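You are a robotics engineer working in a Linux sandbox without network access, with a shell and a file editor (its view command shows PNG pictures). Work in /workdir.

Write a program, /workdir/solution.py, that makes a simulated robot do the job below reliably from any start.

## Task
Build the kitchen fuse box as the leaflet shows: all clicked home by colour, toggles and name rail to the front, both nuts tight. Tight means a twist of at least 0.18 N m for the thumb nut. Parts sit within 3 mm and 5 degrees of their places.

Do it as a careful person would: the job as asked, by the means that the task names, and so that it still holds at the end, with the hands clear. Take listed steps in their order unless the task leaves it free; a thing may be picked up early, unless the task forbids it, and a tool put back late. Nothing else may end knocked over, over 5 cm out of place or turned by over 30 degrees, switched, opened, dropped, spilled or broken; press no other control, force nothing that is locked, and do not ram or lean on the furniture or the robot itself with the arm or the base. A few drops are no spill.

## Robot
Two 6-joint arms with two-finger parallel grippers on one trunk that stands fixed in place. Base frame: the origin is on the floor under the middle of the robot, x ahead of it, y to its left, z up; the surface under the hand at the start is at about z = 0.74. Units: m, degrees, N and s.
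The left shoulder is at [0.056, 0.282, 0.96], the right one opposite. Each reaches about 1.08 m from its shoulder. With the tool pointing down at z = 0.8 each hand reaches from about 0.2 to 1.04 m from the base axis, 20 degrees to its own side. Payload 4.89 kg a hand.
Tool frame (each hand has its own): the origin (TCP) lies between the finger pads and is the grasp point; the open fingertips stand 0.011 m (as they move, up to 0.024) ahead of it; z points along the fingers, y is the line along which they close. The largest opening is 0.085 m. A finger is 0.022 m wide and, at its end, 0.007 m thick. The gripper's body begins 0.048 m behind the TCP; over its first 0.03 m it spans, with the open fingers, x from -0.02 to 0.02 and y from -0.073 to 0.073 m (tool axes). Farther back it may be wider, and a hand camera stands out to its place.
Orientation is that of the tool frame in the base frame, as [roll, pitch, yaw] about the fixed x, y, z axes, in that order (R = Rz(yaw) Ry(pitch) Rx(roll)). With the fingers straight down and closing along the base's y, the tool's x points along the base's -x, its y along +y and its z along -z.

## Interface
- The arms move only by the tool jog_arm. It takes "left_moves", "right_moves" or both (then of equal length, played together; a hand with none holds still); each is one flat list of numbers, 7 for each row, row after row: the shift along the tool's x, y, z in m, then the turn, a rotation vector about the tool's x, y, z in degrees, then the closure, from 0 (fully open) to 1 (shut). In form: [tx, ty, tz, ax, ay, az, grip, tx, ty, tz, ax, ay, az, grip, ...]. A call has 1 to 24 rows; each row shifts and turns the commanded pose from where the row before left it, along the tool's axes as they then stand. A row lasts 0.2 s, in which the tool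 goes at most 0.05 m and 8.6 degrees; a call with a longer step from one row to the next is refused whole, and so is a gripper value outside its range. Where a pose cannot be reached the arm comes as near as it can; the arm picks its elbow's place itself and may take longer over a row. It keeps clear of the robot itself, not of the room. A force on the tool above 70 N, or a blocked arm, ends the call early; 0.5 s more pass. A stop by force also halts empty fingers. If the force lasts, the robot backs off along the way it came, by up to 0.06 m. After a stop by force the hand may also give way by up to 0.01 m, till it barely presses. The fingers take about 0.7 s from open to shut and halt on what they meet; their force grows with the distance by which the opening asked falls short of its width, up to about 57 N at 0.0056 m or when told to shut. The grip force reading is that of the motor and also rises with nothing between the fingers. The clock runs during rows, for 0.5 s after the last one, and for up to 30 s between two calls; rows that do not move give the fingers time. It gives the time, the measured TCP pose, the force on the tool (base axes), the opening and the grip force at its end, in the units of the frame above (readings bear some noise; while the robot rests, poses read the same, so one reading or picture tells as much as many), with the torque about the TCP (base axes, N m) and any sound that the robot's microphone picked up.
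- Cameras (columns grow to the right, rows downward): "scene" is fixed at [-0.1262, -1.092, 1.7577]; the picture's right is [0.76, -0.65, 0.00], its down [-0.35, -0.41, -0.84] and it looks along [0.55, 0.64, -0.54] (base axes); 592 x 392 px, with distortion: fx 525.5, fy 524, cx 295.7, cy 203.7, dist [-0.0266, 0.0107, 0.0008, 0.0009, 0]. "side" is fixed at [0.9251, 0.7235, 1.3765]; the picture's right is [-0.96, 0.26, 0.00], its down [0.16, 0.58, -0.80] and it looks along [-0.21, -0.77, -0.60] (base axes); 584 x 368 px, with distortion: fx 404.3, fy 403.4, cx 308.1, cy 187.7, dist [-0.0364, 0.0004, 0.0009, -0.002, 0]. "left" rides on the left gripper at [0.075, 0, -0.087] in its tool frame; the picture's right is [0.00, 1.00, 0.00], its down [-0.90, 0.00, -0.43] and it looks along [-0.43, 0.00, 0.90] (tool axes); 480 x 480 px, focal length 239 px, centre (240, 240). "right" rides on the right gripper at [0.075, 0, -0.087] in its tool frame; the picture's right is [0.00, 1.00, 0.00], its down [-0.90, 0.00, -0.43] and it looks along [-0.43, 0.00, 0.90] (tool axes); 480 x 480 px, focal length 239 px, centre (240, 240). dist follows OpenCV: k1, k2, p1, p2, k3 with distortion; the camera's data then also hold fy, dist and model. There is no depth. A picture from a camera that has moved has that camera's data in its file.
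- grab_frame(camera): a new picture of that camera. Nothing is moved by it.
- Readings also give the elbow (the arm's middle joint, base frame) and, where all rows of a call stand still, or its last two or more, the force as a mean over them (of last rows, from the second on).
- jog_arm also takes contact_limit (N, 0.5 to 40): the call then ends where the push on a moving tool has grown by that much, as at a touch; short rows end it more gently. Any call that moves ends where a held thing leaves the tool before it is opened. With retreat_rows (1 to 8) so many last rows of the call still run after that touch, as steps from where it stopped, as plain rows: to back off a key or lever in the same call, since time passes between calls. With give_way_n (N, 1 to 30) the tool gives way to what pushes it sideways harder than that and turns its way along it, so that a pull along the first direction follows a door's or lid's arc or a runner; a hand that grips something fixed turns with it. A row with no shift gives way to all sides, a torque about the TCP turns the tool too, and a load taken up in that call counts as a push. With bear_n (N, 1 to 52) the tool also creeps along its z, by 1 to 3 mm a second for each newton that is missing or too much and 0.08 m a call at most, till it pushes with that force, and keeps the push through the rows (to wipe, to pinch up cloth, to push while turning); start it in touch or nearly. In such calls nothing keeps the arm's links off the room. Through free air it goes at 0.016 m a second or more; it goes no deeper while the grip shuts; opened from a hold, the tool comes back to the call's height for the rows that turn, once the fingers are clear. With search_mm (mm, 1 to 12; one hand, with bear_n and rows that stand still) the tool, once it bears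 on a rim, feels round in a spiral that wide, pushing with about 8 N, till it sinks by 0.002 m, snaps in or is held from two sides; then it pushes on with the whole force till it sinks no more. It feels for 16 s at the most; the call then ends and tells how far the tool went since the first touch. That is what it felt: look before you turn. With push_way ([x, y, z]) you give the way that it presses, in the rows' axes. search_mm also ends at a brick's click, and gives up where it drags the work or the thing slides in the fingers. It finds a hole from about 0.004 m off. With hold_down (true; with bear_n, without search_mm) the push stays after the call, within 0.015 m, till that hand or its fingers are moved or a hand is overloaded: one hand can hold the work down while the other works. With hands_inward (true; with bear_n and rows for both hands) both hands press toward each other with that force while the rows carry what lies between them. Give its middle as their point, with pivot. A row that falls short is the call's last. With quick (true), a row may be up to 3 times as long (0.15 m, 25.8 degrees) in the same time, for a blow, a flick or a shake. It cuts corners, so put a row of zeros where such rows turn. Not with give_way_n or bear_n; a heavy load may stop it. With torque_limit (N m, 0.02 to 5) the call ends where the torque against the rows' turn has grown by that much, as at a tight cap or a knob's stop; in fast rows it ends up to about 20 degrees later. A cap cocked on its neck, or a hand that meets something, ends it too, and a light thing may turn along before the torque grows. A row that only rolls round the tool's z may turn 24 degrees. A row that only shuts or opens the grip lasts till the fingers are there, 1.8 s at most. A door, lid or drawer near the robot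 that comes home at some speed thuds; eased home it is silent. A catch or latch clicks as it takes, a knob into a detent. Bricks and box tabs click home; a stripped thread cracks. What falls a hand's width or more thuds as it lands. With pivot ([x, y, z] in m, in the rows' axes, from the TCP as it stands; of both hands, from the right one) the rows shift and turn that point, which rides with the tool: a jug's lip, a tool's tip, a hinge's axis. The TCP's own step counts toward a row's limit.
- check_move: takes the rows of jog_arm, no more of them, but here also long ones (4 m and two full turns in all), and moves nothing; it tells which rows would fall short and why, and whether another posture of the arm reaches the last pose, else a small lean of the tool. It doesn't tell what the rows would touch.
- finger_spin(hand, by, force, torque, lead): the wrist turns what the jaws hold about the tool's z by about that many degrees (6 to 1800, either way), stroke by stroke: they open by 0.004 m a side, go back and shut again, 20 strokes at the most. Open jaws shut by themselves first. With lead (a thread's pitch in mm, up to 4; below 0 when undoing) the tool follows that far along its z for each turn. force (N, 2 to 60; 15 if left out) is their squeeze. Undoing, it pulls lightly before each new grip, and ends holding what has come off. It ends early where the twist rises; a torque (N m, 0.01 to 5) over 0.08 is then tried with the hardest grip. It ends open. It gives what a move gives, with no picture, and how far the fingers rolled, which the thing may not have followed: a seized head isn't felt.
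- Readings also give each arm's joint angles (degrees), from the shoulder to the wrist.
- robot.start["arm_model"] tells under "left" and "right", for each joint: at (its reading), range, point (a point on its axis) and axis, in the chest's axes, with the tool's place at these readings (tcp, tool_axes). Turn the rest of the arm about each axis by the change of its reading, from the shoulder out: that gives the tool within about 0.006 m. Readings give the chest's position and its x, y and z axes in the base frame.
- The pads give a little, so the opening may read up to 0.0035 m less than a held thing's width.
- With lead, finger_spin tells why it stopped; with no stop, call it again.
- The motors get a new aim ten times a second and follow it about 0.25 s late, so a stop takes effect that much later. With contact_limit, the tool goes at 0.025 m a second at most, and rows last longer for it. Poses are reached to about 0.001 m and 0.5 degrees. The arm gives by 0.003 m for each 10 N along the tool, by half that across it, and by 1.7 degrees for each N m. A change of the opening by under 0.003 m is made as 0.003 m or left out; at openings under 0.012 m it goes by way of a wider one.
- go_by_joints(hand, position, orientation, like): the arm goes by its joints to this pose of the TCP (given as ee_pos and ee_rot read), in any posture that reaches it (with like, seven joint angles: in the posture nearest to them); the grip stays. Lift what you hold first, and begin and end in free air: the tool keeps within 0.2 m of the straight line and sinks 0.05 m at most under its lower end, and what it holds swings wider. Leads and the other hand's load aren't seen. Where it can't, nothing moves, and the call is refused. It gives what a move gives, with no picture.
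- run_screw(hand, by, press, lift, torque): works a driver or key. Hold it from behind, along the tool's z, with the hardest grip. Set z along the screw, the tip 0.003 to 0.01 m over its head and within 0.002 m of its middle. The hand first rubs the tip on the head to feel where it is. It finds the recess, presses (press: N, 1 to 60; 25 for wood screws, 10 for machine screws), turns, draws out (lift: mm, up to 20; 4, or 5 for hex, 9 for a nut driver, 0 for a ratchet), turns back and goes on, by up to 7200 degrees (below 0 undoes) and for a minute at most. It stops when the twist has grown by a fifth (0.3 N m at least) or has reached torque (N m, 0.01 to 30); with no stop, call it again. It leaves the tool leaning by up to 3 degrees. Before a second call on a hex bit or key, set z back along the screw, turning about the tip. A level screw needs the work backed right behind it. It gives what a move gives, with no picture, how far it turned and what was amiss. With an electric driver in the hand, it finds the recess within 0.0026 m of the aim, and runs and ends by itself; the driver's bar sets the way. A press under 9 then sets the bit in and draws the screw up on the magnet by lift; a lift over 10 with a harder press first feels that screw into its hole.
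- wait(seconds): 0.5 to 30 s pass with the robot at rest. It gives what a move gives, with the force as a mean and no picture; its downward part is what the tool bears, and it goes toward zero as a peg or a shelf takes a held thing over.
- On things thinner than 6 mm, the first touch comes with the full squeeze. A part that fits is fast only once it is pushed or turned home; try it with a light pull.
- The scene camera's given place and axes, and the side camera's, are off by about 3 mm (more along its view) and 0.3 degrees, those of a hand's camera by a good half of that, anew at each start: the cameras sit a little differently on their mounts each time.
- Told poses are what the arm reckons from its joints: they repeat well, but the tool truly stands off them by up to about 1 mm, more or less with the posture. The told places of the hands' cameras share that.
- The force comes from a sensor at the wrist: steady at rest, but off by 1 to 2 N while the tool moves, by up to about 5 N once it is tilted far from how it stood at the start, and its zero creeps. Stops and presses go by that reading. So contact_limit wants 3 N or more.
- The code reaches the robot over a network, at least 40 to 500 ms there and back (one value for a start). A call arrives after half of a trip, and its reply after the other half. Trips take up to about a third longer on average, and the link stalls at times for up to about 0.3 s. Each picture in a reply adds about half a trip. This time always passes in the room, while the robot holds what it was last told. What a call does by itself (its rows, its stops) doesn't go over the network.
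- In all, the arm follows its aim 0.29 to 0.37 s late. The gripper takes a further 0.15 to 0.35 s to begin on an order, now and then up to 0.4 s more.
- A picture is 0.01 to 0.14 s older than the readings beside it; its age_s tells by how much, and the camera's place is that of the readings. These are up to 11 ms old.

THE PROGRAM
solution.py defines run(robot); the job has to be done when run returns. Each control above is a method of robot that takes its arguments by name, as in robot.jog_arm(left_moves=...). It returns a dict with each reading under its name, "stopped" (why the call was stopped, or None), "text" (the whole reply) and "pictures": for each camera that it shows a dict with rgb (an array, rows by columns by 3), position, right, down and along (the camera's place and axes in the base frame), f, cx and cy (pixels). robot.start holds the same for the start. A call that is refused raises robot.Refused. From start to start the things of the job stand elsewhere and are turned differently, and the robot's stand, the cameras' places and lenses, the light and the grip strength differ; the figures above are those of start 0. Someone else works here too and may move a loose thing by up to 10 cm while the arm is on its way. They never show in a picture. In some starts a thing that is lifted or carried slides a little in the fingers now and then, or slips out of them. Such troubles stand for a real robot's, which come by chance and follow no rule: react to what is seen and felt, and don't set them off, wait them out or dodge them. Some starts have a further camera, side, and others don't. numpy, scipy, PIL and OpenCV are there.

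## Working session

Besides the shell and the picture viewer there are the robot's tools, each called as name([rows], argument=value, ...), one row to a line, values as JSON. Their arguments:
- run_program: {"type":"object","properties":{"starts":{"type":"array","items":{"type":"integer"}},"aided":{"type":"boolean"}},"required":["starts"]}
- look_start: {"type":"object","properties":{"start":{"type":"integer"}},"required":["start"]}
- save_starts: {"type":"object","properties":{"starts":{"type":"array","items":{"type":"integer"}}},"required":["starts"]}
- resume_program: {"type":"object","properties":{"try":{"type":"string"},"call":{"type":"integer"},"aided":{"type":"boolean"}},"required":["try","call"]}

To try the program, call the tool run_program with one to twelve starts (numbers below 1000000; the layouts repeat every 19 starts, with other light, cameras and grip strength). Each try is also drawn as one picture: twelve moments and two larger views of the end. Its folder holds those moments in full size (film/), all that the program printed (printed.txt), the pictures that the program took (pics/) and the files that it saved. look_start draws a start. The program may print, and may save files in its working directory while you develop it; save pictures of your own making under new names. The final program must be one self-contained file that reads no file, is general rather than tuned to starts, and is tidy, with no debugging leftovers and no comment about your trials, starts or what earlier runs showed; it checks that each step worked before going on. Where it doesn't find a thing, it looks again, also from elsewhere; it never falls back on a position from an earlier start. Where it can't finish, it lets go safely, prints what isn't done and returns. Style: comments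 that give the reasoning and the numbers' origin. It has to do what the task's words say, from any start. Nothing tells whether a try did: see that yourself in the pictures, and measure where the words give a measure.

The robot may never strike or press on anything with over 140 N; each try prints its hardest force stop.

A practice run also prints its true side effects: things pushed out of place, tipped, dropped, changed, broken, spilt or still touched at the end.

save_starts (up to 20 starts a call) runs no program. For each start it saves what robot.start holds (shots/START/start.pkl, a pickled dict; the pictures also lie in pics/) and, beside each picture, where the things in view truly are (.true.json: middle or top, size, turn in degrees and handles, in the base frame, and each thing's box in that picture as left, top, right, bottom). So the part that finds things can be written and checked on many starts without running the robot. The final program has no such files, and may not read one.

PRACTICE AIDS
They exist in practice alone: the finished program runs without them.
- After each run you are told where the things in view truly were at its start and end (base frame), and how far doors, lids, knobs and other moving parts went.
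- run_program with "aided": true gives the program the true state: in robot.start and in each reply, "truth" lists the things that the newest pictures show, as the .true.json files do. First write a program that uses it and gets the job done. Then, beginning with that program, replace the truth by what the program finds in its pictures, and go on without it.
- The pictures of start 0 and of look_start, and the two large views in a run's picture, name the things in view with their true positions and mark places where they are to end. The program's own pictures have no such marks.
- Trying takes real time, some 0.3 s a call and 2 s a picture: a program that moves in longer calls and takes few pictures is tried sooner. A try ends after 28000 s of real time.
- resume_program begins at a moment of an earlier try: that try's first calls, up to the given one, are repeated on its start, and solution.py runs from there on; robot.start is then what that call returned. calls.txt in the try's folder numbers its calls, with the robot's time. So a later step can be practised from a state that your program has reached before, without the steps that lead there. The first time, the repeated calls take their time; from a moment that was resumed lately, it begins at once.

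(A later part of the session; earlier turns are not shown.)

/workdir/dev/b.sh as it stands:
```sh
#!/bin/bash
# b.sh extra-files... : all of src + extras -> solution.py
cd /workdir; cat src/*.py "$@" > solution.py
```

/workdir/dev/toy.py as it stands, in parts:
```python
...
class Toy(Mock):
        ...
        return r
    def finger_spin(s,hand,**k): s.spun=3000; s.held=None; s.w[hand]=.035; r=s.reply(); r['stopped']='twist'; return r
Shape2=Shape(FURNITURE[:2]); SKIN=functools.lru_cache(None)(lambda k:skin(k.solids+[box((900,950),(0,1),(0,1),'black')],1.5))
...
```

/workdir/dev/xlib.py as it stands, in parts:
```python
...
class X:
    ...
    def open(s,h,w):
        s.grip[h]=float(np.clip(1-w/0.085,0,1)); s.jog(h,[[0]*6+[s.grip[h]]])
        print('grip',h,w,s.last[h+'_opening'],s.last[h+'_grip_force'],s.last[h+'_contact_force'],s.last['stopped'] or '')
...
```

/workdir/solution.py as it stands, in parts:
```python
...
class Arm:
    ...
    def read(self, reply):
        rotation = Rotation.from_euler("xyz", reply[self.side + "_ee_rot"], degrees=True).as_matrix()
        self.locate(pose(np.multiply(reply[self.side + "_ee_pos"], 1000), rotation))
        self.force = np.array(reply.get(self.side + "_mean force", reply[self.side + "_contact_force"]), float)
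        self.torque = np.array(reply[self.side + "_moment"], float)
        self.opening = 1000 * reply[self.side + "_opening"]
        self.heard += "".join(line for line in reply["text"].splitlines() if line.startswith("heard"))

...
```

```bash
cd /workdir/dev; export OMP_NUM_THREADS=1 OPENBLAS_NUM_THREADS=1; 
sed -i "s/r\['stopped'\]='twist'; return r/r['stopped']='twist'; r['text']='torque asked for'; return r/" toy.py
(timeout 560 python p1.py 0,1,2,3,4,5,6,7,8,9,10,11,12,13,14,15,16,17,18 > /tmp/p1.txt 2>&1 &) ; timeout 560 python toy.py 3 1 0.0 > /tmp/toy.txt 2>&1; tail -40 /tmp/toy.txt | cut -c1-200; cut -c1-330 /tmp/p1.txt
```

```text
  198    review blue breaker 0.86 1.00 [-0.2  0.   0. ] [ 0.  -0.  -0.4]
  226 STEP blue breaker
  226  plan blue breaker right seat (0, 0) cost 21 tests 46/1010 room 6.0 6.0 zone 0 lean 0 0 w 45.0 61 55 tip [ 8.   0.  46.5]
  229    review blue breaker 0.87 1.00 [ 0.2  0.3 -0.1] [ 0.1 -0.  -0.1]
  255 STEP grey breaker
  255  plan grey breaker right seat (0, 0) cost 20 tests 48/842 room 6.0 6.0 zone 0 lean 0 0 w 45.0 61 55 tip [ 8.   0.  46.5]
  259    review grey breaker 0.86 1.00 [-0.4 -0.3  0. ] [-0.1  0.   0.3]
  286 STEP grey breaker
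  286  plan grey breaker right seat (0, 0) cost 37 tests 58/842 room 2.9 3.0 zone 0 lean 0 0 w 45.0 61 55 tip [ 4.  0. 57.]
  290    review grey breaker 0.88 1.00 [0.  0.3 0.1] [ 0.1 -0.1 -0.1]
  318 STEP red breaker
  318  plan red breaker right seat (0, 0) cost 21 tests 46/844 room 6.0 6.0 zone 0 lean 0 0 w 45.0 61 55 tip [ 8.   0.  46.5]
  321    review red breaker 0.84 1.00 [0.1 0.  0.1] [ 0.1  0.  -0. ]
  346 STEP busbar
  346  plan busbar right seat (0, 0) cost 30 tests 14/358 room 6.0 6.0 zone 0 lean 0 0 w 7.0 23 17 tip [ 8.  -9.5 15. ]
  350    review busbar 0.85 0.94 [ 0.1 -0.1 -0. ] [ 0.   0.  -0.1]
  374 STEP cover
  374  plan cover left seat (0, 0) cost 53 tests 4/448 room 6.0 3.8 zone 0 lean 0 0 w 16.0 32 21 tip [  0. -44.  64.]
  384    review cover 0.85 0.91 [ 0.   0.  -0.2] [ 0. -0. -0.]
  409    cover 0.90 [-0.2  0.1 -0.1] [0.  0.2 0.1]
  409 STEP thumb nut
  409  plan thumb nut left seat (0, 0) cost 30 tests 2/530 room 6.0 6.0 zone 0 lean 0 0 w 27.0 43 37 tip [-0.   0.   6.5]
  412    review thumb nut 0.85 1.00 [-0.  -0.1  0. ] [ 0.  0. -0.]
  435    stroke 331.7848281588797 [0. 0. 0.] [0. 0. 0.] 
  443    stroke 331.7848281588797 [0. 0. 0.] [0. 0. 0.] 
  451    stroke 331.7848282069592 [0. 0. 0.] [0. 0. 0.] 
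  460    stroke 331.7848281588797 [0. 0. 0.] [0. 0. 0.] 
  468    stroke 331.7848282069592 [0. 0. 0.] [0. 0. 0.] 
  476    stroke 331.7848281588797 [0. 0. 0.] [0. 0. 0.] 
  479 STEP thumb nut
  479  plan thumb nut left seat (0, 0) cost 32 tests 5/528 room 6.0 6.0 zone 0 lean 0 0 w 27.0 43 37 tip [0.  0.  6.5]
  482    review thumb nut 0.86 1.00 [ 0.1 -0.   0. ] [-0. -0.  0.]
  512    stroke 331.8 [0. 0. 0.] [0. 0. 0.] 
  520    stroke 331.8 [0. 0. 0.] [0. 0. 0.] 
  528    stroke 331.8 [0. 0. 0.] [0. 0. 0.] 
  536    stroke 331.8 [0. 0. 0.] [0. 0. 0.] 
  545    stroke 331.8 [0. 0. 0.] [0. 0. 0.] 
  553    stroke 331.8 [0. 0. 0.] [0. 0. 0.] 
The fuse box is built.
END t 562.74243617765 cpu 74.02822570600006
0 0 t=297 cpu=19 L40/50(146)[38,78]L0/0(22)[31,65] L10/10(123)[30,68]L40/50(99)[22,25]L0/0(22)[24,65] L60/30(146)[35,50] R0/0(54)[32,92] R0/0(20)[27,50] R0/0(22)[24,50] R0/0(20)[25,50] R0/0(37)[30,50] R0/0(21)[23,50] L0/0(52)[27,92] L0/0(22)[26,118] L0/0(30)[13,118] L0/0(32)[39,118]
0 1 t=314 cpu=16 R10/10(122)[28,52]R40/50(99)[25,27]R0/0(22)[25,65] R10/10(123)[35,64]R40/50(99)[24,21]R0/0(22)[26,65] R40/50(99)[32,50]R0/0(18)[37,50] R0/0(21)[32,92] R0/0(20)[27,50] R0/0(22)[24,50] R0/0(20)[25,50] R0/0(37)[30,50] R0/0(21)[23,50] L0/0(52)[27,92] L0/0(22)[26,118] L0/0(30)[13,118] L0/0(32)[39,118]
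1 0 t=305 cpu=14 R30/60(118)[39,58]R0/0(23)[30,65] L0/0(144)[41,81]L40/50(98)[24,28]L0/0(22)[30,65] L60/30(143)[35,70] R0/0(54)[32,92] R0/0(20)[27,50] R0/0(22)[23,50] R0/0(20)[25,50] R0/0(37)[30,50] R0/0(22)[23,50] L0/0(52)[27,92] L0/0(22)[26,118] L0/0(29)[12,118] L0/0(31)[39,118]
1 1 t=336 cpu=16 R0/0(112)[30,65]R40/50(97)[24,22]R0/0(23)[25,65] L0/0(143)[41,81]L40/50(99)[26,27]L0/0(21)[26,65] R40/50(135)[32,48]R0/0(19)[37,50] R0/0(24)[32,92] R0/0(20)[27,50] R0/0(22)[23,50] R0/0(20)[25,50] R0/0(41)[30,50] R0/0(22)[23,50] L0/0(52)[27,92] L0/0(22)[26,118] L0/0(29)[12,118] L0/0(31)[39,118]
2 0 t=252 cpu=13 R0/0(19)[13,58] R0/0(114)[38,60]R40/50(99)[24,20]R0/0(22)[26,65] R0/0(12)[24,50] R0/0(24)[33,92] R0/0(20)[27,50] R0/0(21)[24,50] R0/0(21)[26,50] R0/0(40)[31,50] R0/0(21)[23,50] R0/0(23)[29,92] R0/0(37)[30,118] R0/0(29)[15,118] R0/0(30)[37,118]
2 1 t=252 cpu=13 R0/0(19)[13,58] R0/0(113)[37,60]R40/50(98)[22,18]R0/0(22)[30,65] R0/0(12)[24,50] R0/0(24)[33,92] R0/0(20)[27,50] R0/0(21)[24,50] R0/0(21)[26,50] R0/0(40)[31,50] R0/0(21)[23,50] R0/0(23)[29,92] R0/0(37)[30,118] R0/0(29)[15,118] R0/0(30)[37,118]
3 0 t=299 cpu=15 R10/10(119)[30,69]R40/50(97)[23,27]R0/0(23)[27,65] R30/30(153)[35,68]R60/30(99)[25,29]R0/0(23)[26,65] R0/0(12)[23,50] R0/0(24)[32,92] R0/0(20)[27,50] R0/0(21)[24,50] R0/0(20)[25,50] R0/0(40)[30,50] R0/0(21)[23,50] R0/0(30)[30,92] L0/0(53)[25,118] L0/0(30)[12,118] L0/0(32)[43,118]
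3 1 t=282 cpu=12 R30/60(118)[41,55]R0/0(21)[27,65] R40/50(149)[40,68]L60/30(166)[38,65] L10/10(40)[27,50] R0/0(54)[32,92] R0/0(20)[27,50] R0/0(21)[24,50] R0/0(20)[25,50] R0/0(36)[30,50] R0/0(21)[23,50] R0/0(30)[30,92] L0/0(53)[25,118] L0/0(30)[12,118] L0/0(32)[42,118]
4 0 t=321 cpu=15 R10/10(117)[28,64]R40/50(97)[23,26]R0/0(22)[26,65] R20/20(136)[44,83]R40/50(100)[24,28]R0/0(22)[30,65] R40/50(103)[36,40]R0/0(13)[15,50] R0/0(24)[32,92] R0/0(20)[28,50] R0/0(21)[23,50] R0/0(20)[26,50] R0/0(40)[30,50] R0/0(21)[22,50] L0/0(53)[28,92] L0/0(22)None L0/0(30)[13,118] R0/0(62)[35,118]
4 1 t=327 cpu=14 R10/10(116)[27,64]R40/50(98)[23,27]R0/0(24)[31,65] R20/20(137)[44,86]R40/50(99)[26,27]R0/0(22)[26,65] R50/40(79)[34,40]R0/0(20)[45,50] R0/0(21)[32,92] R0/0(20)[28,50] R0/0(21)[23,50] R0/0(20)[26,50] R0/0(37)[30,50] R0/0(21)[22,50] L0/0(53)[28,92] L0/0(22)None L0/0(30)[13,118] R0/0(62)[35,118]
```

```bash
cd /workdir/dev; export OMP_NUM_THREADS=1 OPENBLAS_NUM_THREADS=1; pkill -f p1.py; (nohup python p1.py 5,6,7,8,9,10,11 > /tmp/p1a.txt 2>&1 &); (nohup python p1.py 18,12,13,14,15,16,17 > /tmp/p1b.txt 2>&1 &); sleep 280; cut -c1-300 /tmp/p1a.txt /tmp/p1b.txt | sed -E 's/\[[0-9,]+\]//g'
```

```text
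5 0 t=332 cpu=20 R20/20(50)!earth leakage switchR10/10(118)R40/50(97)R0/0(23) L0/0(146)L40/50(98)L0/0(22) L70/20(120) R0/0(54) R0/0(20) R0/0(22) R0/0(20) R0/0(37) R0/0(22) L0/0(53) L0/0(22)[26,11
5 1 t=318 cpu=14 R30/60(119)R0/0(23) L0/0(145)L40/50(99)L0/0(21) L40/50(91)L0/0(20) R0/0(54) R0/0(20) R0/0(22) R0/0(20) R0/0(37) R0/0(22) L0/0(53) L0/0(22) L0/0(29) L0/0(31)
6 0 t=294 cpu=13 R0/0(113)R40/50(103)R0/0(21) R40/50(104)R0/0(24) R40/50(93)R0/0(13) R0/0(24) R0/0(20) R0/0(21) R0/0(21) R0/0(40) R0/0(21) R0/0(23) R0/0(37) R0/0(29) R0/0(30)
6 1 t=291 cpu=14 R0/0(114)R40/50(104)R0/0(22) R40/50(103)R0/0(21) R30/60(88)R0/0(13) R0/0(21) R0/0(20) R0/0(21) R0/0(21) R0/0(37) R0/0(21) R0/0(23) R0/0(37) R0/0(29) R0/0(30)
7 0 t=325 cpu=17 R40/50(154)L60/30(193) L10/10(118)(-10, 0)L40/50(98)L0/0(22) L0/0(98)L50/40(68)L0/0(12) R10/10(80) R0/0(35) R0/0(23) R0/0(20) R0/0(38) R0/0(22) L0/0(52) L0/0(22) L0/0(29)
7 1 t=316 cpu=15 R40/40(170)R40/50(99)L0/0(51) L40/50(117)(-10, 0)L0/0(22) L30/60(130)L0/0(19) R10/10(80) R0/0(35) R0/0(23) R0/0(20) R0/0(38) R0/0(22) L0/0(52) L0/0(22) L0/0(29) L0/0(31
8 0 t=332 cpu=15 R0/0(14)!earth leakage switchR0/0(111)R40/50(99)R0/0(22) R0/0(107)R40/50(97)R0/0(23) R20/70(104)R0/0(19) R0/0(24) R0/0(20) R0/0(22) R0/0(20) R0/0(40) R0/0(21) L0/0(52) L0/
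8 1 t=299 cpu=12 R0/0(111)R40/50(99)R0/0(23) R30/60(118)R0/0(22) L60/30(167) R0/0(54) R0/0(20) R0/0(22) R0/0(20) R0/0(37) R0/0(21) L0/0(52) L0/0(22) L0/0(30) L0/0(31)
9 0 t=326 cpu=14 R10/10(142)NoneR40/50(98)R10/10(48) R40/40(162)R60/30(98)R0/0(23) R40/50(75)R0/0(18) R0/0(21) R0/0(20) R0/0(21) R0/0(20) R0/0(36) R0/0(21) L0/0(58) L10/10(51) L0/0(31) R
9 1 t=319 cpu=16 R10/10(142)NoneR40/50(99)R10/10(49) R40/40(164)R40/50(96)R0/0(22) R50/40(72)R0/0(13) R0/0(24) R0/0(20) R0/0(21) R0/0(20) R0/0(40) R0/0(21) L0/0(58) L10/10(51) L0/0(31) R
10 0 t=304 cpu=15 R0/0(108)R40/50(97)R0/0(24) R30/60(121)R0/0(22) R10/80(149)R0/0(20) R0/0(21) R0/0(20) R0/0(22) R0/0(21) R0/0(37) R0/0(21) L0/0(52) L0/0(22) L0/0(30) L0/0(31)
10 1 t=298 cpu=15 R30/60(119)R0/0(23) R0/0(112)R60/30(98)R0/0(23) R30/60(87)NoneR0/0(13) R0/0(24) R0/0(20) R0/0(22) R0/0(21) R0/0(40) R0/0(21) L0/0(52) L0/0(22) L0/0(30) L0/0(31)
11 0 t=303 cpu=15 L30/60(157)L0/0(22) L0/0(116)L40/50(103)L0/0(21) L40/50(95)L0/0(12) R0/0(54) R0/0(20) R0/0(22) R0/0(21) R0/0(37) R0/0(21) L0/0(52) L0/0(22) L0/0(30) L0/0(31)
11 1 t=286 cpu=13 R40/50(117)R0/0(22) R30/60(122)R0/0(22) R40/50(72)R0/0(13) R0/0(24) R0/0(20) R0/0(22) R0/0(21) R0/0(40) R0/0(21) L0/0(52) L0/0(22) L0/0(30) L0/0(31)
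18 0 t=352 cpu=44 R40/50(150)L60/30(191) L0/0(24)!coverL50/50(201)(20, 0)L40/50(99)R0/0(56) R20/70(105)R0/0(19) R0/0(24) R0/0(20) R0/0(22) R0/0(20) R0/0(40) R0/0(21) L0/0(53) L0/0(22) L0/
18 1 t=328 cpu=15 R30/30(155)R40/50(99)R20/20(75) L40/40(213)(-10, 0)L40/50(98)R0/0(56) R60/30(135) R0/0(21) R0/0(20) R0/0(22) R0/0(20) R0/0(37) R0/0(21) L0/0(53) L0/0(22) L0/0(30) R0/0(
12 0 t=304 cpu=14 R20/20(145)R30/60(103)L0/0(52) L0/0(97)L40/50(99)L0/0(22) L0/0(11) R0/0(54) R0/0(20) R0/0(22) R0/0(20) R0/0(38) R0/0(22) L0/0(52) L0/0(22) L0/0(29) L0/0(32)
12 1 t=295 cpu=13 R20/20(145)R40/50(99)L0/0(51) L40/50(107)L0/0(22) L0/0(11) R0/0(54) R0/0(20) R0/0(22) R0/0(20) R0/0(38) R0/0(22) L0/0(52) L0/0(22) L0/0(29) L0/0(32)
13 0 t=322 cpu=14 R20/20(137)R40/50(99)R10/10(50) L30/60(185)L50/40(63)L10/10(47) L10/10(39) R0/0(54) R0/0(20) R0/0(22) R0/0(20) R0/0(37) R0/0(21) L0/0(53) L0/0(22) L0/0(30) R0/0(62)[36
13 1 t=302 cpu=13 L40/50(146)L0/0(22) L30/30(158)L40/50(99)L10/10(48) L10/10(39) R0/0(54) R0/0(20) R0/0(22) R0/0(20) R0/0(37) R0/0(21) L0/0(53) L0/0(22) L0/0(30) R0/0(62)
14 0 t=315 cpu=14 R0/0(109)R60/30(97)R0/0(23) R10/10(118)R40/50(97)R0/0(22) R40/50(92)R0/0(13) R0/0(24) R0/0(20) R0/0(22) R0/0(20) R0/0(40) R0/0(21) L0/0(52) L0/0(22) L0/0(30) L0/
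14 1 t=318 cpu=18 R0/0(110)R40/50(98)R0/0(22) R10/10(117)R40/50(97)R0/0(22) R10/10(141)R60/30(132) R0/0(24) R0/0(20) R0/0(22) R0/0(20) R0/0(40) R0/0(21) L0/0(52) L0/0(22) L0/0(30)
15 0 t=312 cpu=15 R10/10(119)R40/50(98)R0/0(22) R40/50(116)R0/0(24) R40/50(86)R0/0(13) R0/0(24) R0/0(20) R0/0(21) R0/0(20) R0/0(40) R0/0(21) R0/0(30) L0/0(53) L0/0(31) R0/0(61)
15 1 t=333 cpu=18 R10/10(120)R40/50(97)R0/0(22) R30/30(137)R40/50(98)R0/0(22) R0/0(119)R70/20(126) R0/0(24) R0/0(20) R0/0(21) R0/0(20) R0/0(40) R0/0(21) R0/0(30) L0/0(53) L0/0(31)
16 0 t=299 cpu=14 R0/0(113)R40/50(103)R0/0(21) R40/50(124)R0/0(22) R30/60(81)R0/0(13) R0/0(24) R0/0(20) R0/0(21) R0/0(21) R0/0(40) R0/0(21) R0/0(23) R0/0(37) R0/0(29) R0/0(30)
16 1 t=311 cpu=15 R0/0(112)R40/50(103)R0/0(21) R0/0(114)R40/50(104)R0/0(24) R40/50(71)R0/0(13) R0/0(24) R0/0(20) R0/0(21) R0/0(21) R0/0(40) R0/0(21) R0/0(23) R0/0(37) R0/0(29) R0/
17 0 t=343 cpu=18 R0/0(13)!earth leakage switchR0/0(111)R40/50(97)R0/0(24) L10/10(153)L40/50(97)L0/0(22) R20/70(136)R0/0(15) R0/0(24) R0/0(20) R0/0(22) R0/0(20) R0/0(40) R0/0(21) L0/0(52) 
17 1 t=302 cpu=14 R30/60(118)R0/0(23) L10/10(161)L40/50(97)L0/0(23) L60/30(135) R0/0(54) R0/0(20) R0/0(22) R0/0(20) R0/0(37) R0/0(21) L0/0(52) L0/0(22) L0/0(30) L0/0(32)
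```

```bash
cd /workdir; sed -i 's/^_LIMIT = .*/_LIMIT = 1050/' dev/wrap.py; dev/b.sh dev/wrap.py; python -c "import ast;ast.parse(open('solution.py').read())"
```

```text
(no output)
```

run_program(starts=[190,191,192,194,195,196,197,199,201,202,205,208])

```text
start 190: the program ran to its end; ended at 995 s after 396 calls; force stops 0; side effects: none; picture: runs/013_start190/film.png
truly, at the start (base frame, m): fuse box cover middle [0.845, 0.277, 0.787], turned -90.0 degrees; earth leakage switch middle [0.646, -0.197, 0.769], turned -78.0 degrees; hob breaker middle [0.835, -0.33, 0.787], turned -90.0 degrees; appliance breaker middle [0.705, -0.27, 0.787], turned -90.0 degrees; appliance breaker middle [0.835, -0.19, 0.787], turned -90.0 degrees; socket breaker middle [0.705, -0.375, 0.787], turned -90.0 degrees; socket breaker middle [0.835, -0.26, 0.787], turned -90.0 degrees; light breaker middle [0.705, -0.322, 0.787], turned -90.0 degrees; neutral bar middle [0.918, -0.034, 0.758], turned -159.0 degrees; earth bar middle [0.895, 0.025, 0.758], turned 158.0 degrees; comb busbar middle [0.676, 0.315, 0.774], turned -90.0 degrees; thumb nut middle [0.655, 0.19, 0.758], turned -90.0 degrees; thumb nut middle [0.716, 0.209, 0.758], turned 97.0 degrees; fuse box base middle [0.755, 0.0, 0.8], turned -90.0 degrees; wiring board middle [0.785, 0.0, 0.756], turned -90.0 degrees
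truly, at the end (base frame, m): fuse box cover middle [0.755, -0.002, 0.814], turned -90.0 degrees; earth leakage switch middle [0.755, 0.054, 0.814], turned -90.0 degrees; hob breaker middle [0.755, 0.027, 0.814], turned -89.0 degrees; appliance breaker middle [0.755, -0.009, 0.814], turned -90.0 degrees; appliance breaker middle [0.755, 0.009, 0.814], turned -90.0 degrees; socket breaker middle [0.755, -0.045, 0.814], turned -90.0 degrees; socket breaker middle [0.755, -0.027, 0.814], turned -90.0 degrees; light breaker middle [0.755, -0.063, 0.814], turned -90.0 degrees; neutral bar middle [0.814, 0.045, 0.788], turned -90.0 degrees; earth bar middle [0.814, -0.045, 0.788], turned 90.0 degrees; comb busbar middle [0.714, 0.0, 0.824], turned -90.0 degrees; thumb nut middle [0.755, -0.1, 0.845], turned -69.0 degrees; thumb nut middle [0.754, 0.1, 0.845], turned 76.0 degrees
Trying again: things round the neutral bar are not as they were seen
Trying again: the fingers have missed the earth bar
The fuse box is built.

start 191: the program ran to its end; ended at 1089 s after 400 calls; force stops 0; side effects: none; picture: runs/013_start191/film.png
truly, at the start (base frame, m): fuse box cover middle [0.845, 0.327, 0.787], turned -90.0 degrees; earth leakage switch middle [0.685, -0.136, 0.769], turned -90.0 degrees; hob breaker middle [0.835, -0.28, 0.787], turned -90.0 degrees; appliance breaker middle [0.705, -0.22, 0.787], turned -90.0 degrees; appliance breaker middle [0.835, -0.14, 0.787], turned -90.0 degrees; socket breaker middle [0.705, -0.325, 0.787], turned -90.0 degrees; socket breaker middle [0.835, -0.21, 0.787], turned -90.0 degrees; light breaker middle [0.705, -0.272, 0.787], turned -90.0 degrees; neutral bar middle [0.899, -0.046, 0.758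], turned -115.0 degrees; earth bar middle [0.948, 0.21, 0.758], turned 90.0 degrees; comb busbar middle [0.676, 0.365, 0.774], turned -90.0 degrees; thumb nut middle [0.655, 0.24, 0.758], turned -90.0 degrees; thumb nut middle [0.734, 0.249, 0.758], turned -112.0 degrees; fuse box base middle [0.755, 0.05, 0.8], turned -90.0 degrees; wiring board middle [0.785, 0.05, 0.756], turned -90.0 degrees
truly, at the end (base frame, m): fuse box cover middle [0.753, 0.052, 0.814], turned -91.0 degrees; earth leakage switch middle [0.753, 0.106, 0.814], turned -91.0 degrees; hob breaker middle [0.753, 0.079, 0.814], turned -91.0 degrees; appliance breaker middle [0.752, 0.043, 0.814], turned -91.0 degrees; appliance breaker middle [0.753, 0.061, 0.814], turned -90.0 degrees; socket breaker middle [0.752, 0.007, 0.814], turned -91.0 degrees; socket breaker middle [0.752, 0.025, 0.814], turned -90.0 degrees; light breaker middle [0.752, -0.011, 0.814], turned -91.0 degrees; neutral bar middle [0.812, 0.096, 0.788], turned -90.0 degrees; earth bar middle [0.811, 0.006, 0.788], turned 89.0 degrees; comb busbar middle [0.711, 0.052, 0.824], turned -90.0 degrees; thumb nut middle [0.752, -0.048, 0.845], turned 34.0 degrees; thumb nut middle [0.753, 0.152, 0.845], turned -134.0 degrees; fuse box base middle [0.753, 0.052, 0.8], turned -90.0 degrees; wiring board middle [0.785, 0.05, 0.756], turned -90.0 degrees; fuse box leaflet middle [1.096, 0.067, 0.873], turned -93.0 degrees
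truly, parts that move: hinge adjusting screw turns from 0 (shut) to 360 (open) degrees: 0 at the start, 0 to 0 on the way, 0 at the end
Trying again: the thumb nut has left the fingers
                                              ^^^^^^^^^^^^^^^^^^^^^^^^^^^^^^
SystemError: dev limit

start 192: the program ran to its end; ended at 795 s after 325 calls; force stops 0; side effects: none; picture: runs/013_start192/film.png
truly, at the start (base frame, m): fuse box cover middle [0.745, 0.227, 0.787], turned -90.0 degrees; earth leakage switch middle [0.605, -0.25, 0.787], turned -90.0 degrees; hob breaker middle [0.735, -0.38, 0.787], turned -90.0 degrees; appliance breaker middle [0.605, -0.32, 0.787], turned -90.0 degrees; appliance breaker middle [0.735, -0.24, 0.787], turned -90.0 degrees; socket breaker middle [0.605, -0.425, 0.787], turned -90.0 degrees; socket breaker middle [0.735, -0.31, 0.787], turned -90.0 degrees; light breaker middle [0.605, -0.372, 0.787], turned -90.0 degrees; neutral bar middle [0.81, -0.11, 0.762], turned -96.0 degrees; earth bar middle [0.798, 0.071, 0.758], turned -13.0 degrees; comb busbar middle [0.576, 0.265, 0.774], turned -90.0 degrees; thumb nut middle [0.555, 0.14, 0.758], turned -90.0 degrees; thumb nut middle [0.615, 0.14, 0.758], turned -90.0 degrees; fuse box base middle [0.655, -0.05, 0.8], turned -90.0 degrees; wiring board middle [0.685, -0.05, 0.756], turned -90.0 degrees
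truly, at the end (base frame, m): fuse box cover middle [0.657, -0.049, 0.814], turned -90.0 degrees; earth leakage switch middle [0.656, 0.005, 0.814], turned -90.0 degrees; hob breaker middle [0.656, -0.022, 0.814], turned -90.0 degrees; appliance breaker middle [0.656, -0.058, 0.814], turned -90.0 degrees; appliance breaker middle [0.656, -0.04, 0.814], turned -90.0 degrees; socket breaker middle [0.656, -0.094, 0.814], turned -90.0 degrees; socket breaker middle [0.656, -0.076, 0.814], turned -90.0 degrees; light breaker middle [0.656, -0.112, 0.814], turned -90.0 degrees; neutral bar middle [0.715, -0.004, 0.788], turned -90.0 degrees; earth bar middle [0.715, -0.094, 0.788], turned 90.0 degrees; comb busbar middle [0.615, -0.049, 0.824], turned -90.0 degrees; thumb nut middle [0.656, 0.051, 0.845], turned -97.0 degrees; thumb nut middle [0.656, -0.149, 0.845], turned -113.0 degrees
The fuse box is built.

start 194: the program ran to its end; ended at 978 s after 404 calls; force stops 0; side effects: none; picture: runs/013_start194/film.png
truly, at the start (base frame, m): fuse box cover middle [0.895, 0.227, 0.787], turned -90.0 degrees; earth leakage switch middle [0.661, -0.361, 0.769], turned -177.0 degrees; hob breaker middle [0.885, -0.38, 0.787], turned -90.0 degrees; appliance breaker middle [0.755, -0.32, 0.787], turned -90.0 degrees; appliance breaker middle [0.885, -0.24, 0.787], turned -90.0 degrees; socket breaker middle [0.755, -0.425, 0.787], turned -90.0 degrees; socket breaker middle [0.885, -0.31, 0.787], turned -90.0 degrees; light breaker middle [0.755, -0.372, 0.787], turned -90.0 degrees; neutral bar middle [0.925, -0.084, 0.758], turned -106.0 degrees; earth bar middle [0.931, 0.031, 0.758], turned 63.0 degrees; comb busbar middle [0.726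, 0.265, 0.774], turned -90.0 degrees; thumb nut middle [0.705, 0.14, 0.758], turned -90.0 degrees; thumb nut middle [0.765, 0.14, 0.758], turned -90.0 degrees
truly, at the end (base frame, m): fuse box cover middle [0.807, -0.05, 0.814], turned -90.0 degrees; earth leakage switch middle [0.806, 0.004, 0.814], turned -90.0 degrees; hob breaker middle [0.806, -0.023, 0.814], turned -90.0 degrees; appliance breaker middle [0.806, -0.059, 0.814], turned -90.0 degrees; appliance breaker middle [0.806, -0.041, 0.814], turned -90.0 degrees; socket breaker middle [0.806, -0.095, 0.814], turned -90.0 degrees; socket breaker middle [0.806, -0.077, 0.814], turned -90.0 degrees; light breaker middle [0.806, -0.113, 0.814], turned -90.0 degrees; neutral bar middle [0.865, -0.005, 0.788], turned -90.0 degrees; earth bar middle [0.865, -0.095, 0.788], turned 90.0 degrees; comb busbar middle [0.766, -0.05, 0.824], turned -90.0 degrees; thumb nut middle [0.806, -0.15, 0.845], turned -125.0 degrees; thumb nut middle [0.806, 0.05, 0.845], turned -97.0 degrees
Trying again: things round the yellow breaker are not as they were seen
Trying again: things round the blue breaker are not as they were seen
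The fuse box is built.

start 195: the program ran to its end; ended at 920 s after 390 calls; force stops 0; side effects: none; picture: runs/013_start195/film.png
truly, at the start (base frame, m): fuse box cover middle [0.795, 0.377, 0.787], turned -90.0 degrees; earth leakage switch middle [0.844, 0.134, 0.769], turned -134.0 degrees; hob breaker middle [0.785, -0.23, 0.787], turned -90.0 degrees; appliance breaker middle [0.655, -0.17, 0.787], turned -90.0 degrees; appliance breaker middle [0.785, -0.09, 0.787], turned -90.0 degrees; socket breaker middle [0.655, -0.275, 0.787], turned -90.0 degrees; socket breaker middle [0.785, -0.16, 0.787], turned -90.0 degrees; light breaker middle [0.655, -0.222, 0.787], turned -90.0 degrees; neutral bar middle [0.868, 0.033, 0.758], turned 83.0 degrees; earth bar middle [0.903, 0.262, 0.758], turned 100.0 degrees; comb busbar middle [0.626, 0.415, 0.774], turned -90.0 degrees; thumb nut middle [0.605, 0.29, 0.758], turned -90.0 degrees; thumb nut middle [0.665, 0.29, 0.758], turned -90.0 degrees; fuse box base middle [0.705, 0.1, 0.8], turned -90.0 degrees; wiring board middle [0.735, 0.1, 0.756], turned -90.0 degrees
truly, at the end (base frame, m): fuse box cover middle [0.703, 0.1, 0.814], turned -90.0 degrees; earth leakage switch middle [0.704, 0.154, 0.814], turned -90.0 degrees; hob breaker middle [0.704, 0.127, 0.814], turned -90.0 degrees; appliance breaker middle [0.704, 0.091, 0.814], turned -90.0 degrees; appliance breaker middle [0.704, 0.109, 0.814], turned -90.0 degrees; socket breaker middle [0.704, 0.055, 0.814], turned -90.0 degrees; socket breaker middle [0.704, 0.073, 0.814], turned -90.0 degrees; light breaker middle [0.704, 0.037, 0.814], turned -90.0 degrees; neutral bar middle [0.763, 0.145, 0.788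], turned 90.0 degrees; earth bar middle [0.763, 0.055, 0.788], turned 89.0 degrees; comb busbar middle [0.663, 0.1, 0.824], turned -90.0 degrees; thumb nut middle [0.704, 0.0, 0.845], turned -155.0 degrees; thumb nut middle [0.704, 0.2, 0.845], turned -100.0 degrees
Trying again: the earth leakage switch has left the fingers
The fuse box is built.

start 196: the program ran to its end; ended at 950 s after 427 calls; force stops 0; side effects: none; picture: runs/013_start196/film.png
truly, at the start (base frame, m): fuse box cover middle [0.745, 0.227, 0.787], turned -90.0 degrees; earth leakage switch middle [0.521, -0.296, 0.769], turned 168.0 degrees; hob breaker middle [0.735, -0.38, 0.787], turned -90.0 degrees; appliance breaker middle [0.605, -0.32, 0.787], turned -90.0 degrees; appliance breaker middle [0.735, -0.24, 0.787], turned -90.0 degrees; socket breaker middle [0.605, -0.425, 0.787], turned -90.0 degrees; socket breaker middle [0.735, -0.31, 0.787], turned -90.0 degrees; light breaker middle [0.605, -0.372, 0.787], turned -90.0 degrees; neutral bar middle [0.786, -0.121, 0.758], turned 94.0 degrees; earth bar middle [0.51, -0.048, 0.757], turned 53.0 degrees; comb busbar middle [0.576, 0.265, 0.774], turned -90.0 degrees; thumb nut middle [0.555, 0.14, 0.758], turned -90.0 degrees; thumb nut middle [0.607, 0.133, 0.758], turned -143.0 degrees; fuse box base middle [0.655, -0.05, 0.8], turned -90.0 degrees; wiring board middle [0.685, -0.05, 0.756], turned -90.0 degrees
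truly, at the end (base frame, m): fuse box cover middle [0.657, -0.05, 0.814], turned -90.0 degrees; earth leakage switch middle [0.656, 0.004, 0.814], turned -90.0 degrees; hob breaker middle [0.656, -0.023, 0.814], turned -90.0 degrees; appliance breaker middle [0.656, -0.059, 0.814], turned -90.0 degrees; appliance breaker middle [0.656, -0.041, 0.814], turned -90.0 degrees; socket breaker middle [0.656, -0.095, 0.814], turned -90.0 degrees; socket breaker middle [0.656, -0.077, 0.814], turned -89.0 degrees; light breaker middle [0.656, -0.113, 0.814], turned -90.0 degrees; neutral bar middle [0.715, -0.005, 0.788], turned 90.0 degrees; earth bar middle [0.715, -0.095, 0.788], turned 90.0 degrees; comb busbar middle [0.614, -0.05, 0.824], turned -90.0 degrees; thumb nut middle [0.656, 0.05, 0.845], turned -97.0 degrees; thumb nut middle [0.656, -0.15, 0.845], turned -153.0 degrees
Trying again: the neutral bar has left the fingers
Trying again: things round the earth leakage switch are not as they were seen
Trying again: the yellow breaker has left the fingers
Trying again: the grey breaker has left the fingers
The fuse box is built.

start 197: the program ran to its end; ended at 958 s after 431 calls; force stops 0; side effects: none; picture: runs/013_start197/film.png
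truly, at the start (base frame, m): fuse box cover middle [0.895, 0.377, 0.787], turned -90.0 degrees; earth leakage switch middle [0.78, -0.095, 0.769], turned -161.0 degrees; hob breaker middle [0.885, -0.23, 0.787], turned -90.0 degrees; appliance breaker middle [0.755, -0.17, 0.787], turned -90.0 degrees; appliance breaker middle [0.885, -0.09, 0.787], turned -90.0 degrees; socket breaker middle [0.755, -0.275, 0.787], turned -90.0 degrees; socket breaker middle [0.885, -0.16, 0.787], turned -90.0 degrees; light breaker middle [0.755, -0.222, 0.787], turned -90.0 degrees; neutral bar middle [0.974, 0.02, 0.758], turned 161.0 degrees; earth bar middle [0.959, 0.217, 0.758], turned 169.0 degrees; comb busbar middle [0.726, 0.415, 0.774], turned -90.0 degrees; thumb nut middle [0.705, 0.29, 0.758], turned -90.0 degrees; thumb nut middle [0.765, 0.29, 0.758], turned -90.0 degrees; fuse box base middle [0.805, 0.1, 0.8], turned -90.0 degrees; wiring board middle [0.835, 0.1, 0.756], turned -90.0 degrees
truly, at the end (base frame, m): fuse box cover middle [0.806, 0.097, 0.814], turned -90.0 degrees; earth leakage switch middle [0.806, 0.153, 0.814], turned -90.0 degrees; hob breaker middle [0.806, 0.126, 0.814], turned -90.0 degrees; appliance breaker middle [0.806, 0.09, 0.814], turned -90.0 degrees; appliance breaker middle [0.806, 0.108, 0.814], turned -90.0 degrees; socket breaker middle [0.806, 0.054, 0.814], turned -90.0 degrees; socket breaker middle [0.806, 0.072, 0.814], turned -90.0 degrees; light breaker middle [0.806, 0.036, 0.814], turned -90.0 degrees; neutral bar middle [0.865, 0.144, 0.788], turned 90.0 degrees; earth bar middle [0.865, 0.054, 0.788], turned 90.0 degrees; comb busbar middle [0.765, 0.098, 0.824], turned -90.0 degrees; thumb nut middle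 [0.806, -0.001, 0.845], turned -145.0 degrees; thumb nut middle [0.806, 0.199, 0.845], turned -100.0 degrees
Trying again: the neutral bar does not go into its place
Trying again: things round the earth bar are not as they were seen
The fuse box is built.

start 199: the program ran to its end; ended at 876 s after 377 calls; force stops 0; side effects: none; picture: runs/013_start199/film.png
truly, at the start (base frame, m): fuse box cover middle [0.945, 0.177, 0.787], turned -90.0 degrees; earth leakage switch middle [0.747, -0.269, 0.769], turned 84.0 degrees; hob breaker middle [0.935, -0.43, 0.787], turned -90.0 degrees; appliance breaker middle [0.805, -0.37, 0.787], turned -90.0 degrees; appliance breaker middle [0.935, -0.29, 0.787], turned -90.0 degrees; socket breaker middle [0.805, -0.475, 0.787], turned -90.0 degrees; socket breaker middle [0.935, -0.36, 0.787], turned -90.0 degrees; light breaker middle [0.805, -0.422, 0.787], turned -90.0 degrees; neutral bar middle [0.989, -0.259, 0.758], turned -2.0 degrees; earth bar middle [1.044, -0.067, 0.758], turned 118.0 degrees; comb busbar middle [0.776, 0.215, 0.774], turned -90.0 degrees; thumb nut middle [0.755, 0.09, 0.758], turned -90.0 degrees; thumb nut middle [0.815, 0.09, 0.758], turned -90.0 degrees
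truly, at the end (base frame, m): fuse box cover middle [0.857, -0.102, 0.814], turned -90.0 degrees; earth leakage switch middle [0.856, -0.047, 0.814], turned -90.0 degrees; hob breaker middle [0.856, -0.074, 0.814], turned -90.0 degrees; appliance breaker middle [0.856, -0.11, 0.814], turned -90.0 degrees; appliance breaker middle [0.856, -0.092, 0.814], turned -90.0 degrees; socket breaker middle [0.856, -0.146, 0.814], turned -91.0 degrees; socket breaker middle [0.856, -0.128, 0.814], turned -90.0 degrees; light breaker middle [0.856, -0.164, 0.814], turned -91.0 degrees; neutral bar middle [0.915, -0.056, 0.788], turned 90.0 degrees; earth bar middle [0.915, -0.146, 0.788], turned 90.0 degrees; comb busbar middle [0.815, -0.101, 0.824], turned -90.0 degrees; thumb nut middle [0.855, -0.201, 0.845], turned -133.0 degrees; thumb nut middle [0.856, -0.001, 0.845], turned -108.0 degrees
The fuse box is built.

start 201: the program ran to its end; ended at 1043 s after 463 calls; force stops 0; side effects: none; picture: runs/013_start201/film.png
truly, at the start (base frame, m): fuse box cover middle [0.745, 0.327, 0.787], turned -90.0 degrees; earth leakage switch middle [0.506, -0.033, 0.767], turned 180.0 degrees; hob breaker middle [0.735, -0.28, 0.787], turned -90.0 degrees; appliance breaker middle [0.605, -0.22, 0.787], turned -90.0 degrees; appliance breaker middle [0.735, -0.14, 0.787], turned -90.0 degrees; socket breaker middle [0.605, -0.325, 0.787], turned -90.0 degrees; socket breaker middle [0.735, -0.21, 0.787], turned -90.0 degrees; light breaker middle [0.605, -0.272, 0.787], turned -90.0 degrees; neutral bar middle [0.824, 0.032, 0.758], turned 177.0 degrees; earth bar middle [0.835, 0.088, 0.758], turned 48.0 degrees; comb busbar middle [0.576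, 0.365, 0.774], turned -90.0 degrees; thumb nut middle [0.555, 0.24, 0.758], turned -90.0 degrees; thumb nut middle [0.615, 0.24, 0.758], turned -90.0 degrees; fuse box base middle [0.655, 0.05, 0.8], turned -90.0 degrees; wiring board middle [0.685, 0.05, 0.756], turned -90.0 degrees
truly, at the end (base frame, m): fuse box cover middle [0.656, 0.048, 0.814], turned -89.0 degrees; earth leakage switch middle [0.655, 0.103, 0.814], turned -89.0 degrees; hob breaker middle [0.655, 0.076, 0.814], turned -89.0 degrees; appliance breaker middle [0.655, 0.04, 0.814], turned -90.0 degrees; appliance breaker middle [0.655, 0.058, 0.814], turned -90.0 degrees; socket breaker middle [0.655, 0.004, 0.814], turned -89.0 degrees; socket breaker middle [0.655, 0.022, 0.814], turned -90.0 degrees; light breaker middle [0.656, -0.014, 0.814], turned -90.0 degrees; neutral bar middle [0.714, 0.095, 0.788], turned -90.0 degrees; earth bar middle [0.714, 0.005, 0.788], turned 90.0 degrees; comb busbar middle [0.614, 0.049, 0.824], turned -90.0 degrees; thumb nut middle [0.656, -0.051, 0.845], turned -93.0 degrees; thumb nut middle [0.655, 0.149, 0.845], turned -94.0 degrees
Trying again: the neutral bar does not go into its place
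The fuse box is built.

start 202: the program ran to its end; ended at 980 s after 390 calls; force stops 0; side effects: none; picture: runs/013_start202/film.png
truly, at the start (base frame, m): fuse box cover middle [0.895, 0.327, 0.787], turned -90.0 degrees; earth leakage switch middle [0.755, -0.15, 0.787], turned -90.0 degrees; hob breaker middle [0.885, -0.28, 0.787], turned -90.0 degrees; appliance breaker middle [0.755, -0.22, 0.787], turned -90.0 degrees; appliance breaker middle [0.885, -0.14, 0.787], turned -90.0 degrees; socket breaker middle [0.755, -0.325, 0.787], turned -90.0 degrees; socket breaker middle [0.885, -0.21, 0.787], turned -90.0 degrees; light breaker middle [0.755, -0.272, 0.787], turned -90.0 degrees; neutral bar middle [0.962, 0.016, 0.758], turned -176.0 degrees; earth bar middle [0.681, 0.134, 0.758], turned 71.0 degrees; comb busbar middle [0.726, 0.365, 0.774], turned -90.0 degrees; thumb nut middle [0.705, 0.24, 0.758], turned -90.0 degrees; thumb nut middle [0.776, 0.242, 0.758], turned -16.0 degrees; fuse box base middle [0.805, 0.05, 0.8], turned -90.0 degrees; wiring board middle [0.835, 0.05, 0.756], turned -90.0 degrees
truly, at the end (base frame, m): fuse box cover middle [0.808, 0.05, 0.814], turned -90.0 degrees; earth leakage switch middle [0.807, 0.104, 0.814], turned -90.0 degrees; hob breaker middle [0.807, 0.077, 0.814], turned -90.0 degrees; appliance breaker middle [0.807, 0.041, 0.814], turned -90.0 degrees; appliance breaker middle [0.807, 0.059, 0.814], turned -90.0 degrees; socket breaker middle [0.807, 0.005, 0.814], turned -90.0 degrees; socket breaker middle [0.807, 0.023, 0.814], turned -91.0 degrees; light breaker middle [0.807, -0.013, 0.814], turned -90.0 degrees; neutral bar middle [0.866, 0.095,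 0.788], turned 90.0 degrees; earth bar middle [0.866, 0.005, 0.788], turned 90.0 degrees; comb busbar middle [0.766, 0.05, 0.824], turned -90.0 degrees; thumb nut middle [0.806, -0.05, 0.845], turned -94.0 degrees; thumb nut middle [0.807, 0.15, 0.845], turned -18.0 degrees
Trying again: the fingers have missed the thumb nut
The fuse box is built.

start 205: the program ran to its end; ended at 869 s after 374 calls; force stops 0; side effects: none; picture: runs/013_start205/film.png
truly, at the start (base frame, m): fuse box cover middle [0.895, 0.177, 0.787], turned -90.0 degrees; earth leakage switch middle [0.736, -0.318, 0.769], turned -117.0 degrees; hob breaker middle [0.885, -0.43, 0.787], turned -90.0 degrees; appliance breaker middle [0.755, -0.37, 0.787], turned -90.0 degrees; appliance breaker middle [0.885, -0.29, 0.787], turned -90.0 degrees; socket breaker middle [0.755, -0.475, 0.787], turned -90.0 degrees; socket breaker middle [0.885, -0.36, 0.787], turned -90.0 degrees; light breaker middle [0.755, -0.422, 0.787], turned -90.0 degrees; neutral bar middle [0.977, -0.261, 0.758], turned 101.0 degrees; earth bar middle [0.973, -0.048, 0.758], turned -13.0 degrees; comb busbar middle [0.726, 0.215, 0.774], turned -90.0 degrees; thumb nut middle [0.705, 0.09, 0.758], turned -90.0 degrees; thumb nut middle [0.763, 0.104, 0.758], turned 171.0 degrees
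truly, at the end (base frame, m): fuse box cover middle [0.808, -0.101, 0.814], turned -90.0 degrees; earth leakage switch middle [0.806, -0.046, 0.814], turned -90.0 degrees; hob breaker middle [0.806, -0.073, 0.814], turned -90.0 degrees; appliance breaker middle [0.806, -0.109, 0.814], turned -90.0 degrees; appliance breaker middle [0.806, -0.091, 0.814], turned -90.0 degrees; socket breaker middle [0.806, -0.145, 0.814], turned -90.0 degrees; socket breaker middle [0.806, -0.127, 0.814], turned -90.0 degrees; light breaker middle [0.806, -0.163, 0.814], turned -90.0 degrees; neutral bar middle [0.865, -0.055, 0.788], turned 90.0 degrees; earth bar middle [0.865, -0.145, 0.788], turned -90.0 degrees; comb busbar middle [0.765, -0.1, 0.824], turned -90.0 degrees; thumb nut middle [0.806, -0.2, 0.845], turned -140.0 degrees; thumb nut middle [0.806, 0.0, 0.845], turned 131.0 degrees
Trying again: things round the earth bar are not as they were seen
The fuse box is built.

start 208: the program ran to its end; ended at 1050 s after 448 calls; force stops 0; side effects: none; picture: runs/013_start208/film.png
truly, at the start (base frame, m): fuse box cover middle [0.945, 0.227, 0.787], turned -90.0 degrees; earth leakage switch middle [0.818, -0.25, 0.769], turned 176.0 degrees; hob breaker middle [0.935, -0.38, 0.787], turned -90.0 degrees; appliance breaker middle [0.805, -0.32, 0.787], turned -90.0 degrees; appliance breaker middle [0.935, -0.24, 0.787], turned -90.0 degrees; socket breaker middle [0.805, -0.425, 0.787], turned -90.0 degrees; socket breaker middle [0.935, -0.31, 0.787], turned -90.0 degrees; light breaker middle [0.805, -0.372, 0.787], turned -90.0 degrees; neutral bar middle [1.017, -0.064, 0.758], turned -172.0 degrees; earth bar middle [1.037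, 0.027, 0.758], turned -82.0 degrees; comb busbar middle [0.776, 0.265, 0.774], turned -90.0 degrees; thumb nut middle [0.755, 0.14, 0.758], turned -90.0 degrees; thumb nut middle [0.829, 0.139, 0.758], turned 36.0 degrees
truly, at the end (base frame, m): fuse box cover middle [0.857, -0.052, 0.814], turned -90.0 degrees; earth leakage switch middle [0.856, 0.003, 0.814], turned -90.0 degrees; hob breaker middle [0.856, -0.024, 0.814], turned -90.0 degrees; appliance breaker middle [0.856, -0.06, 0.814], turned -90.0 degrees; appliance breaker middle [0.856, -0.042, 0.814], turned -90.0 degrees; socket breaker middle [0.856, -0.096, 0.814], turned -91.0 degrees; socket breaker middle [0.856, -0.078, 0.814], turned -90.0 degrees; light breaker middle [0.856, -0.114, 0.814], turned -90.0 degrees; neutral bar middle [0.915, -0.006, 0.789], turned 90.0 degrees; earth bar middle [0.915, -0.096, 0.788], turned -90.0 degrees; comb busbar middle [0.815, -0.051, 0.824], turned -90.0 degrees; thumb nut middle [0.856, -0.151, 0.845], turned -146.0 degrees; thumb nut middle [0.856, 0.049, 0.845], turned -2.0 degrees; fuse box base middle [0.856, -0.051, 0.8], turned -90.0 degrees; wiring board middle [0.885, -0.05, 0.756], turned -90.0 degrees; fuse box leaflet middle [1.197, -0.041, 0.873], turned -86.0 degrees
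truly, parts that move: hinge adjusting screw turns from 0 (shut) to 360 (open) degrees: 0 at the start, 0 to 0 on the way, 0 at the end
Trying again: the earth leakage switch has left the fingers
Trying again: things round the blue breaker are not as they were seen
                                              ^^^^^^^^^^^^^^^^^^^^^^^^^^^^^^
SystemError: dev limit
```

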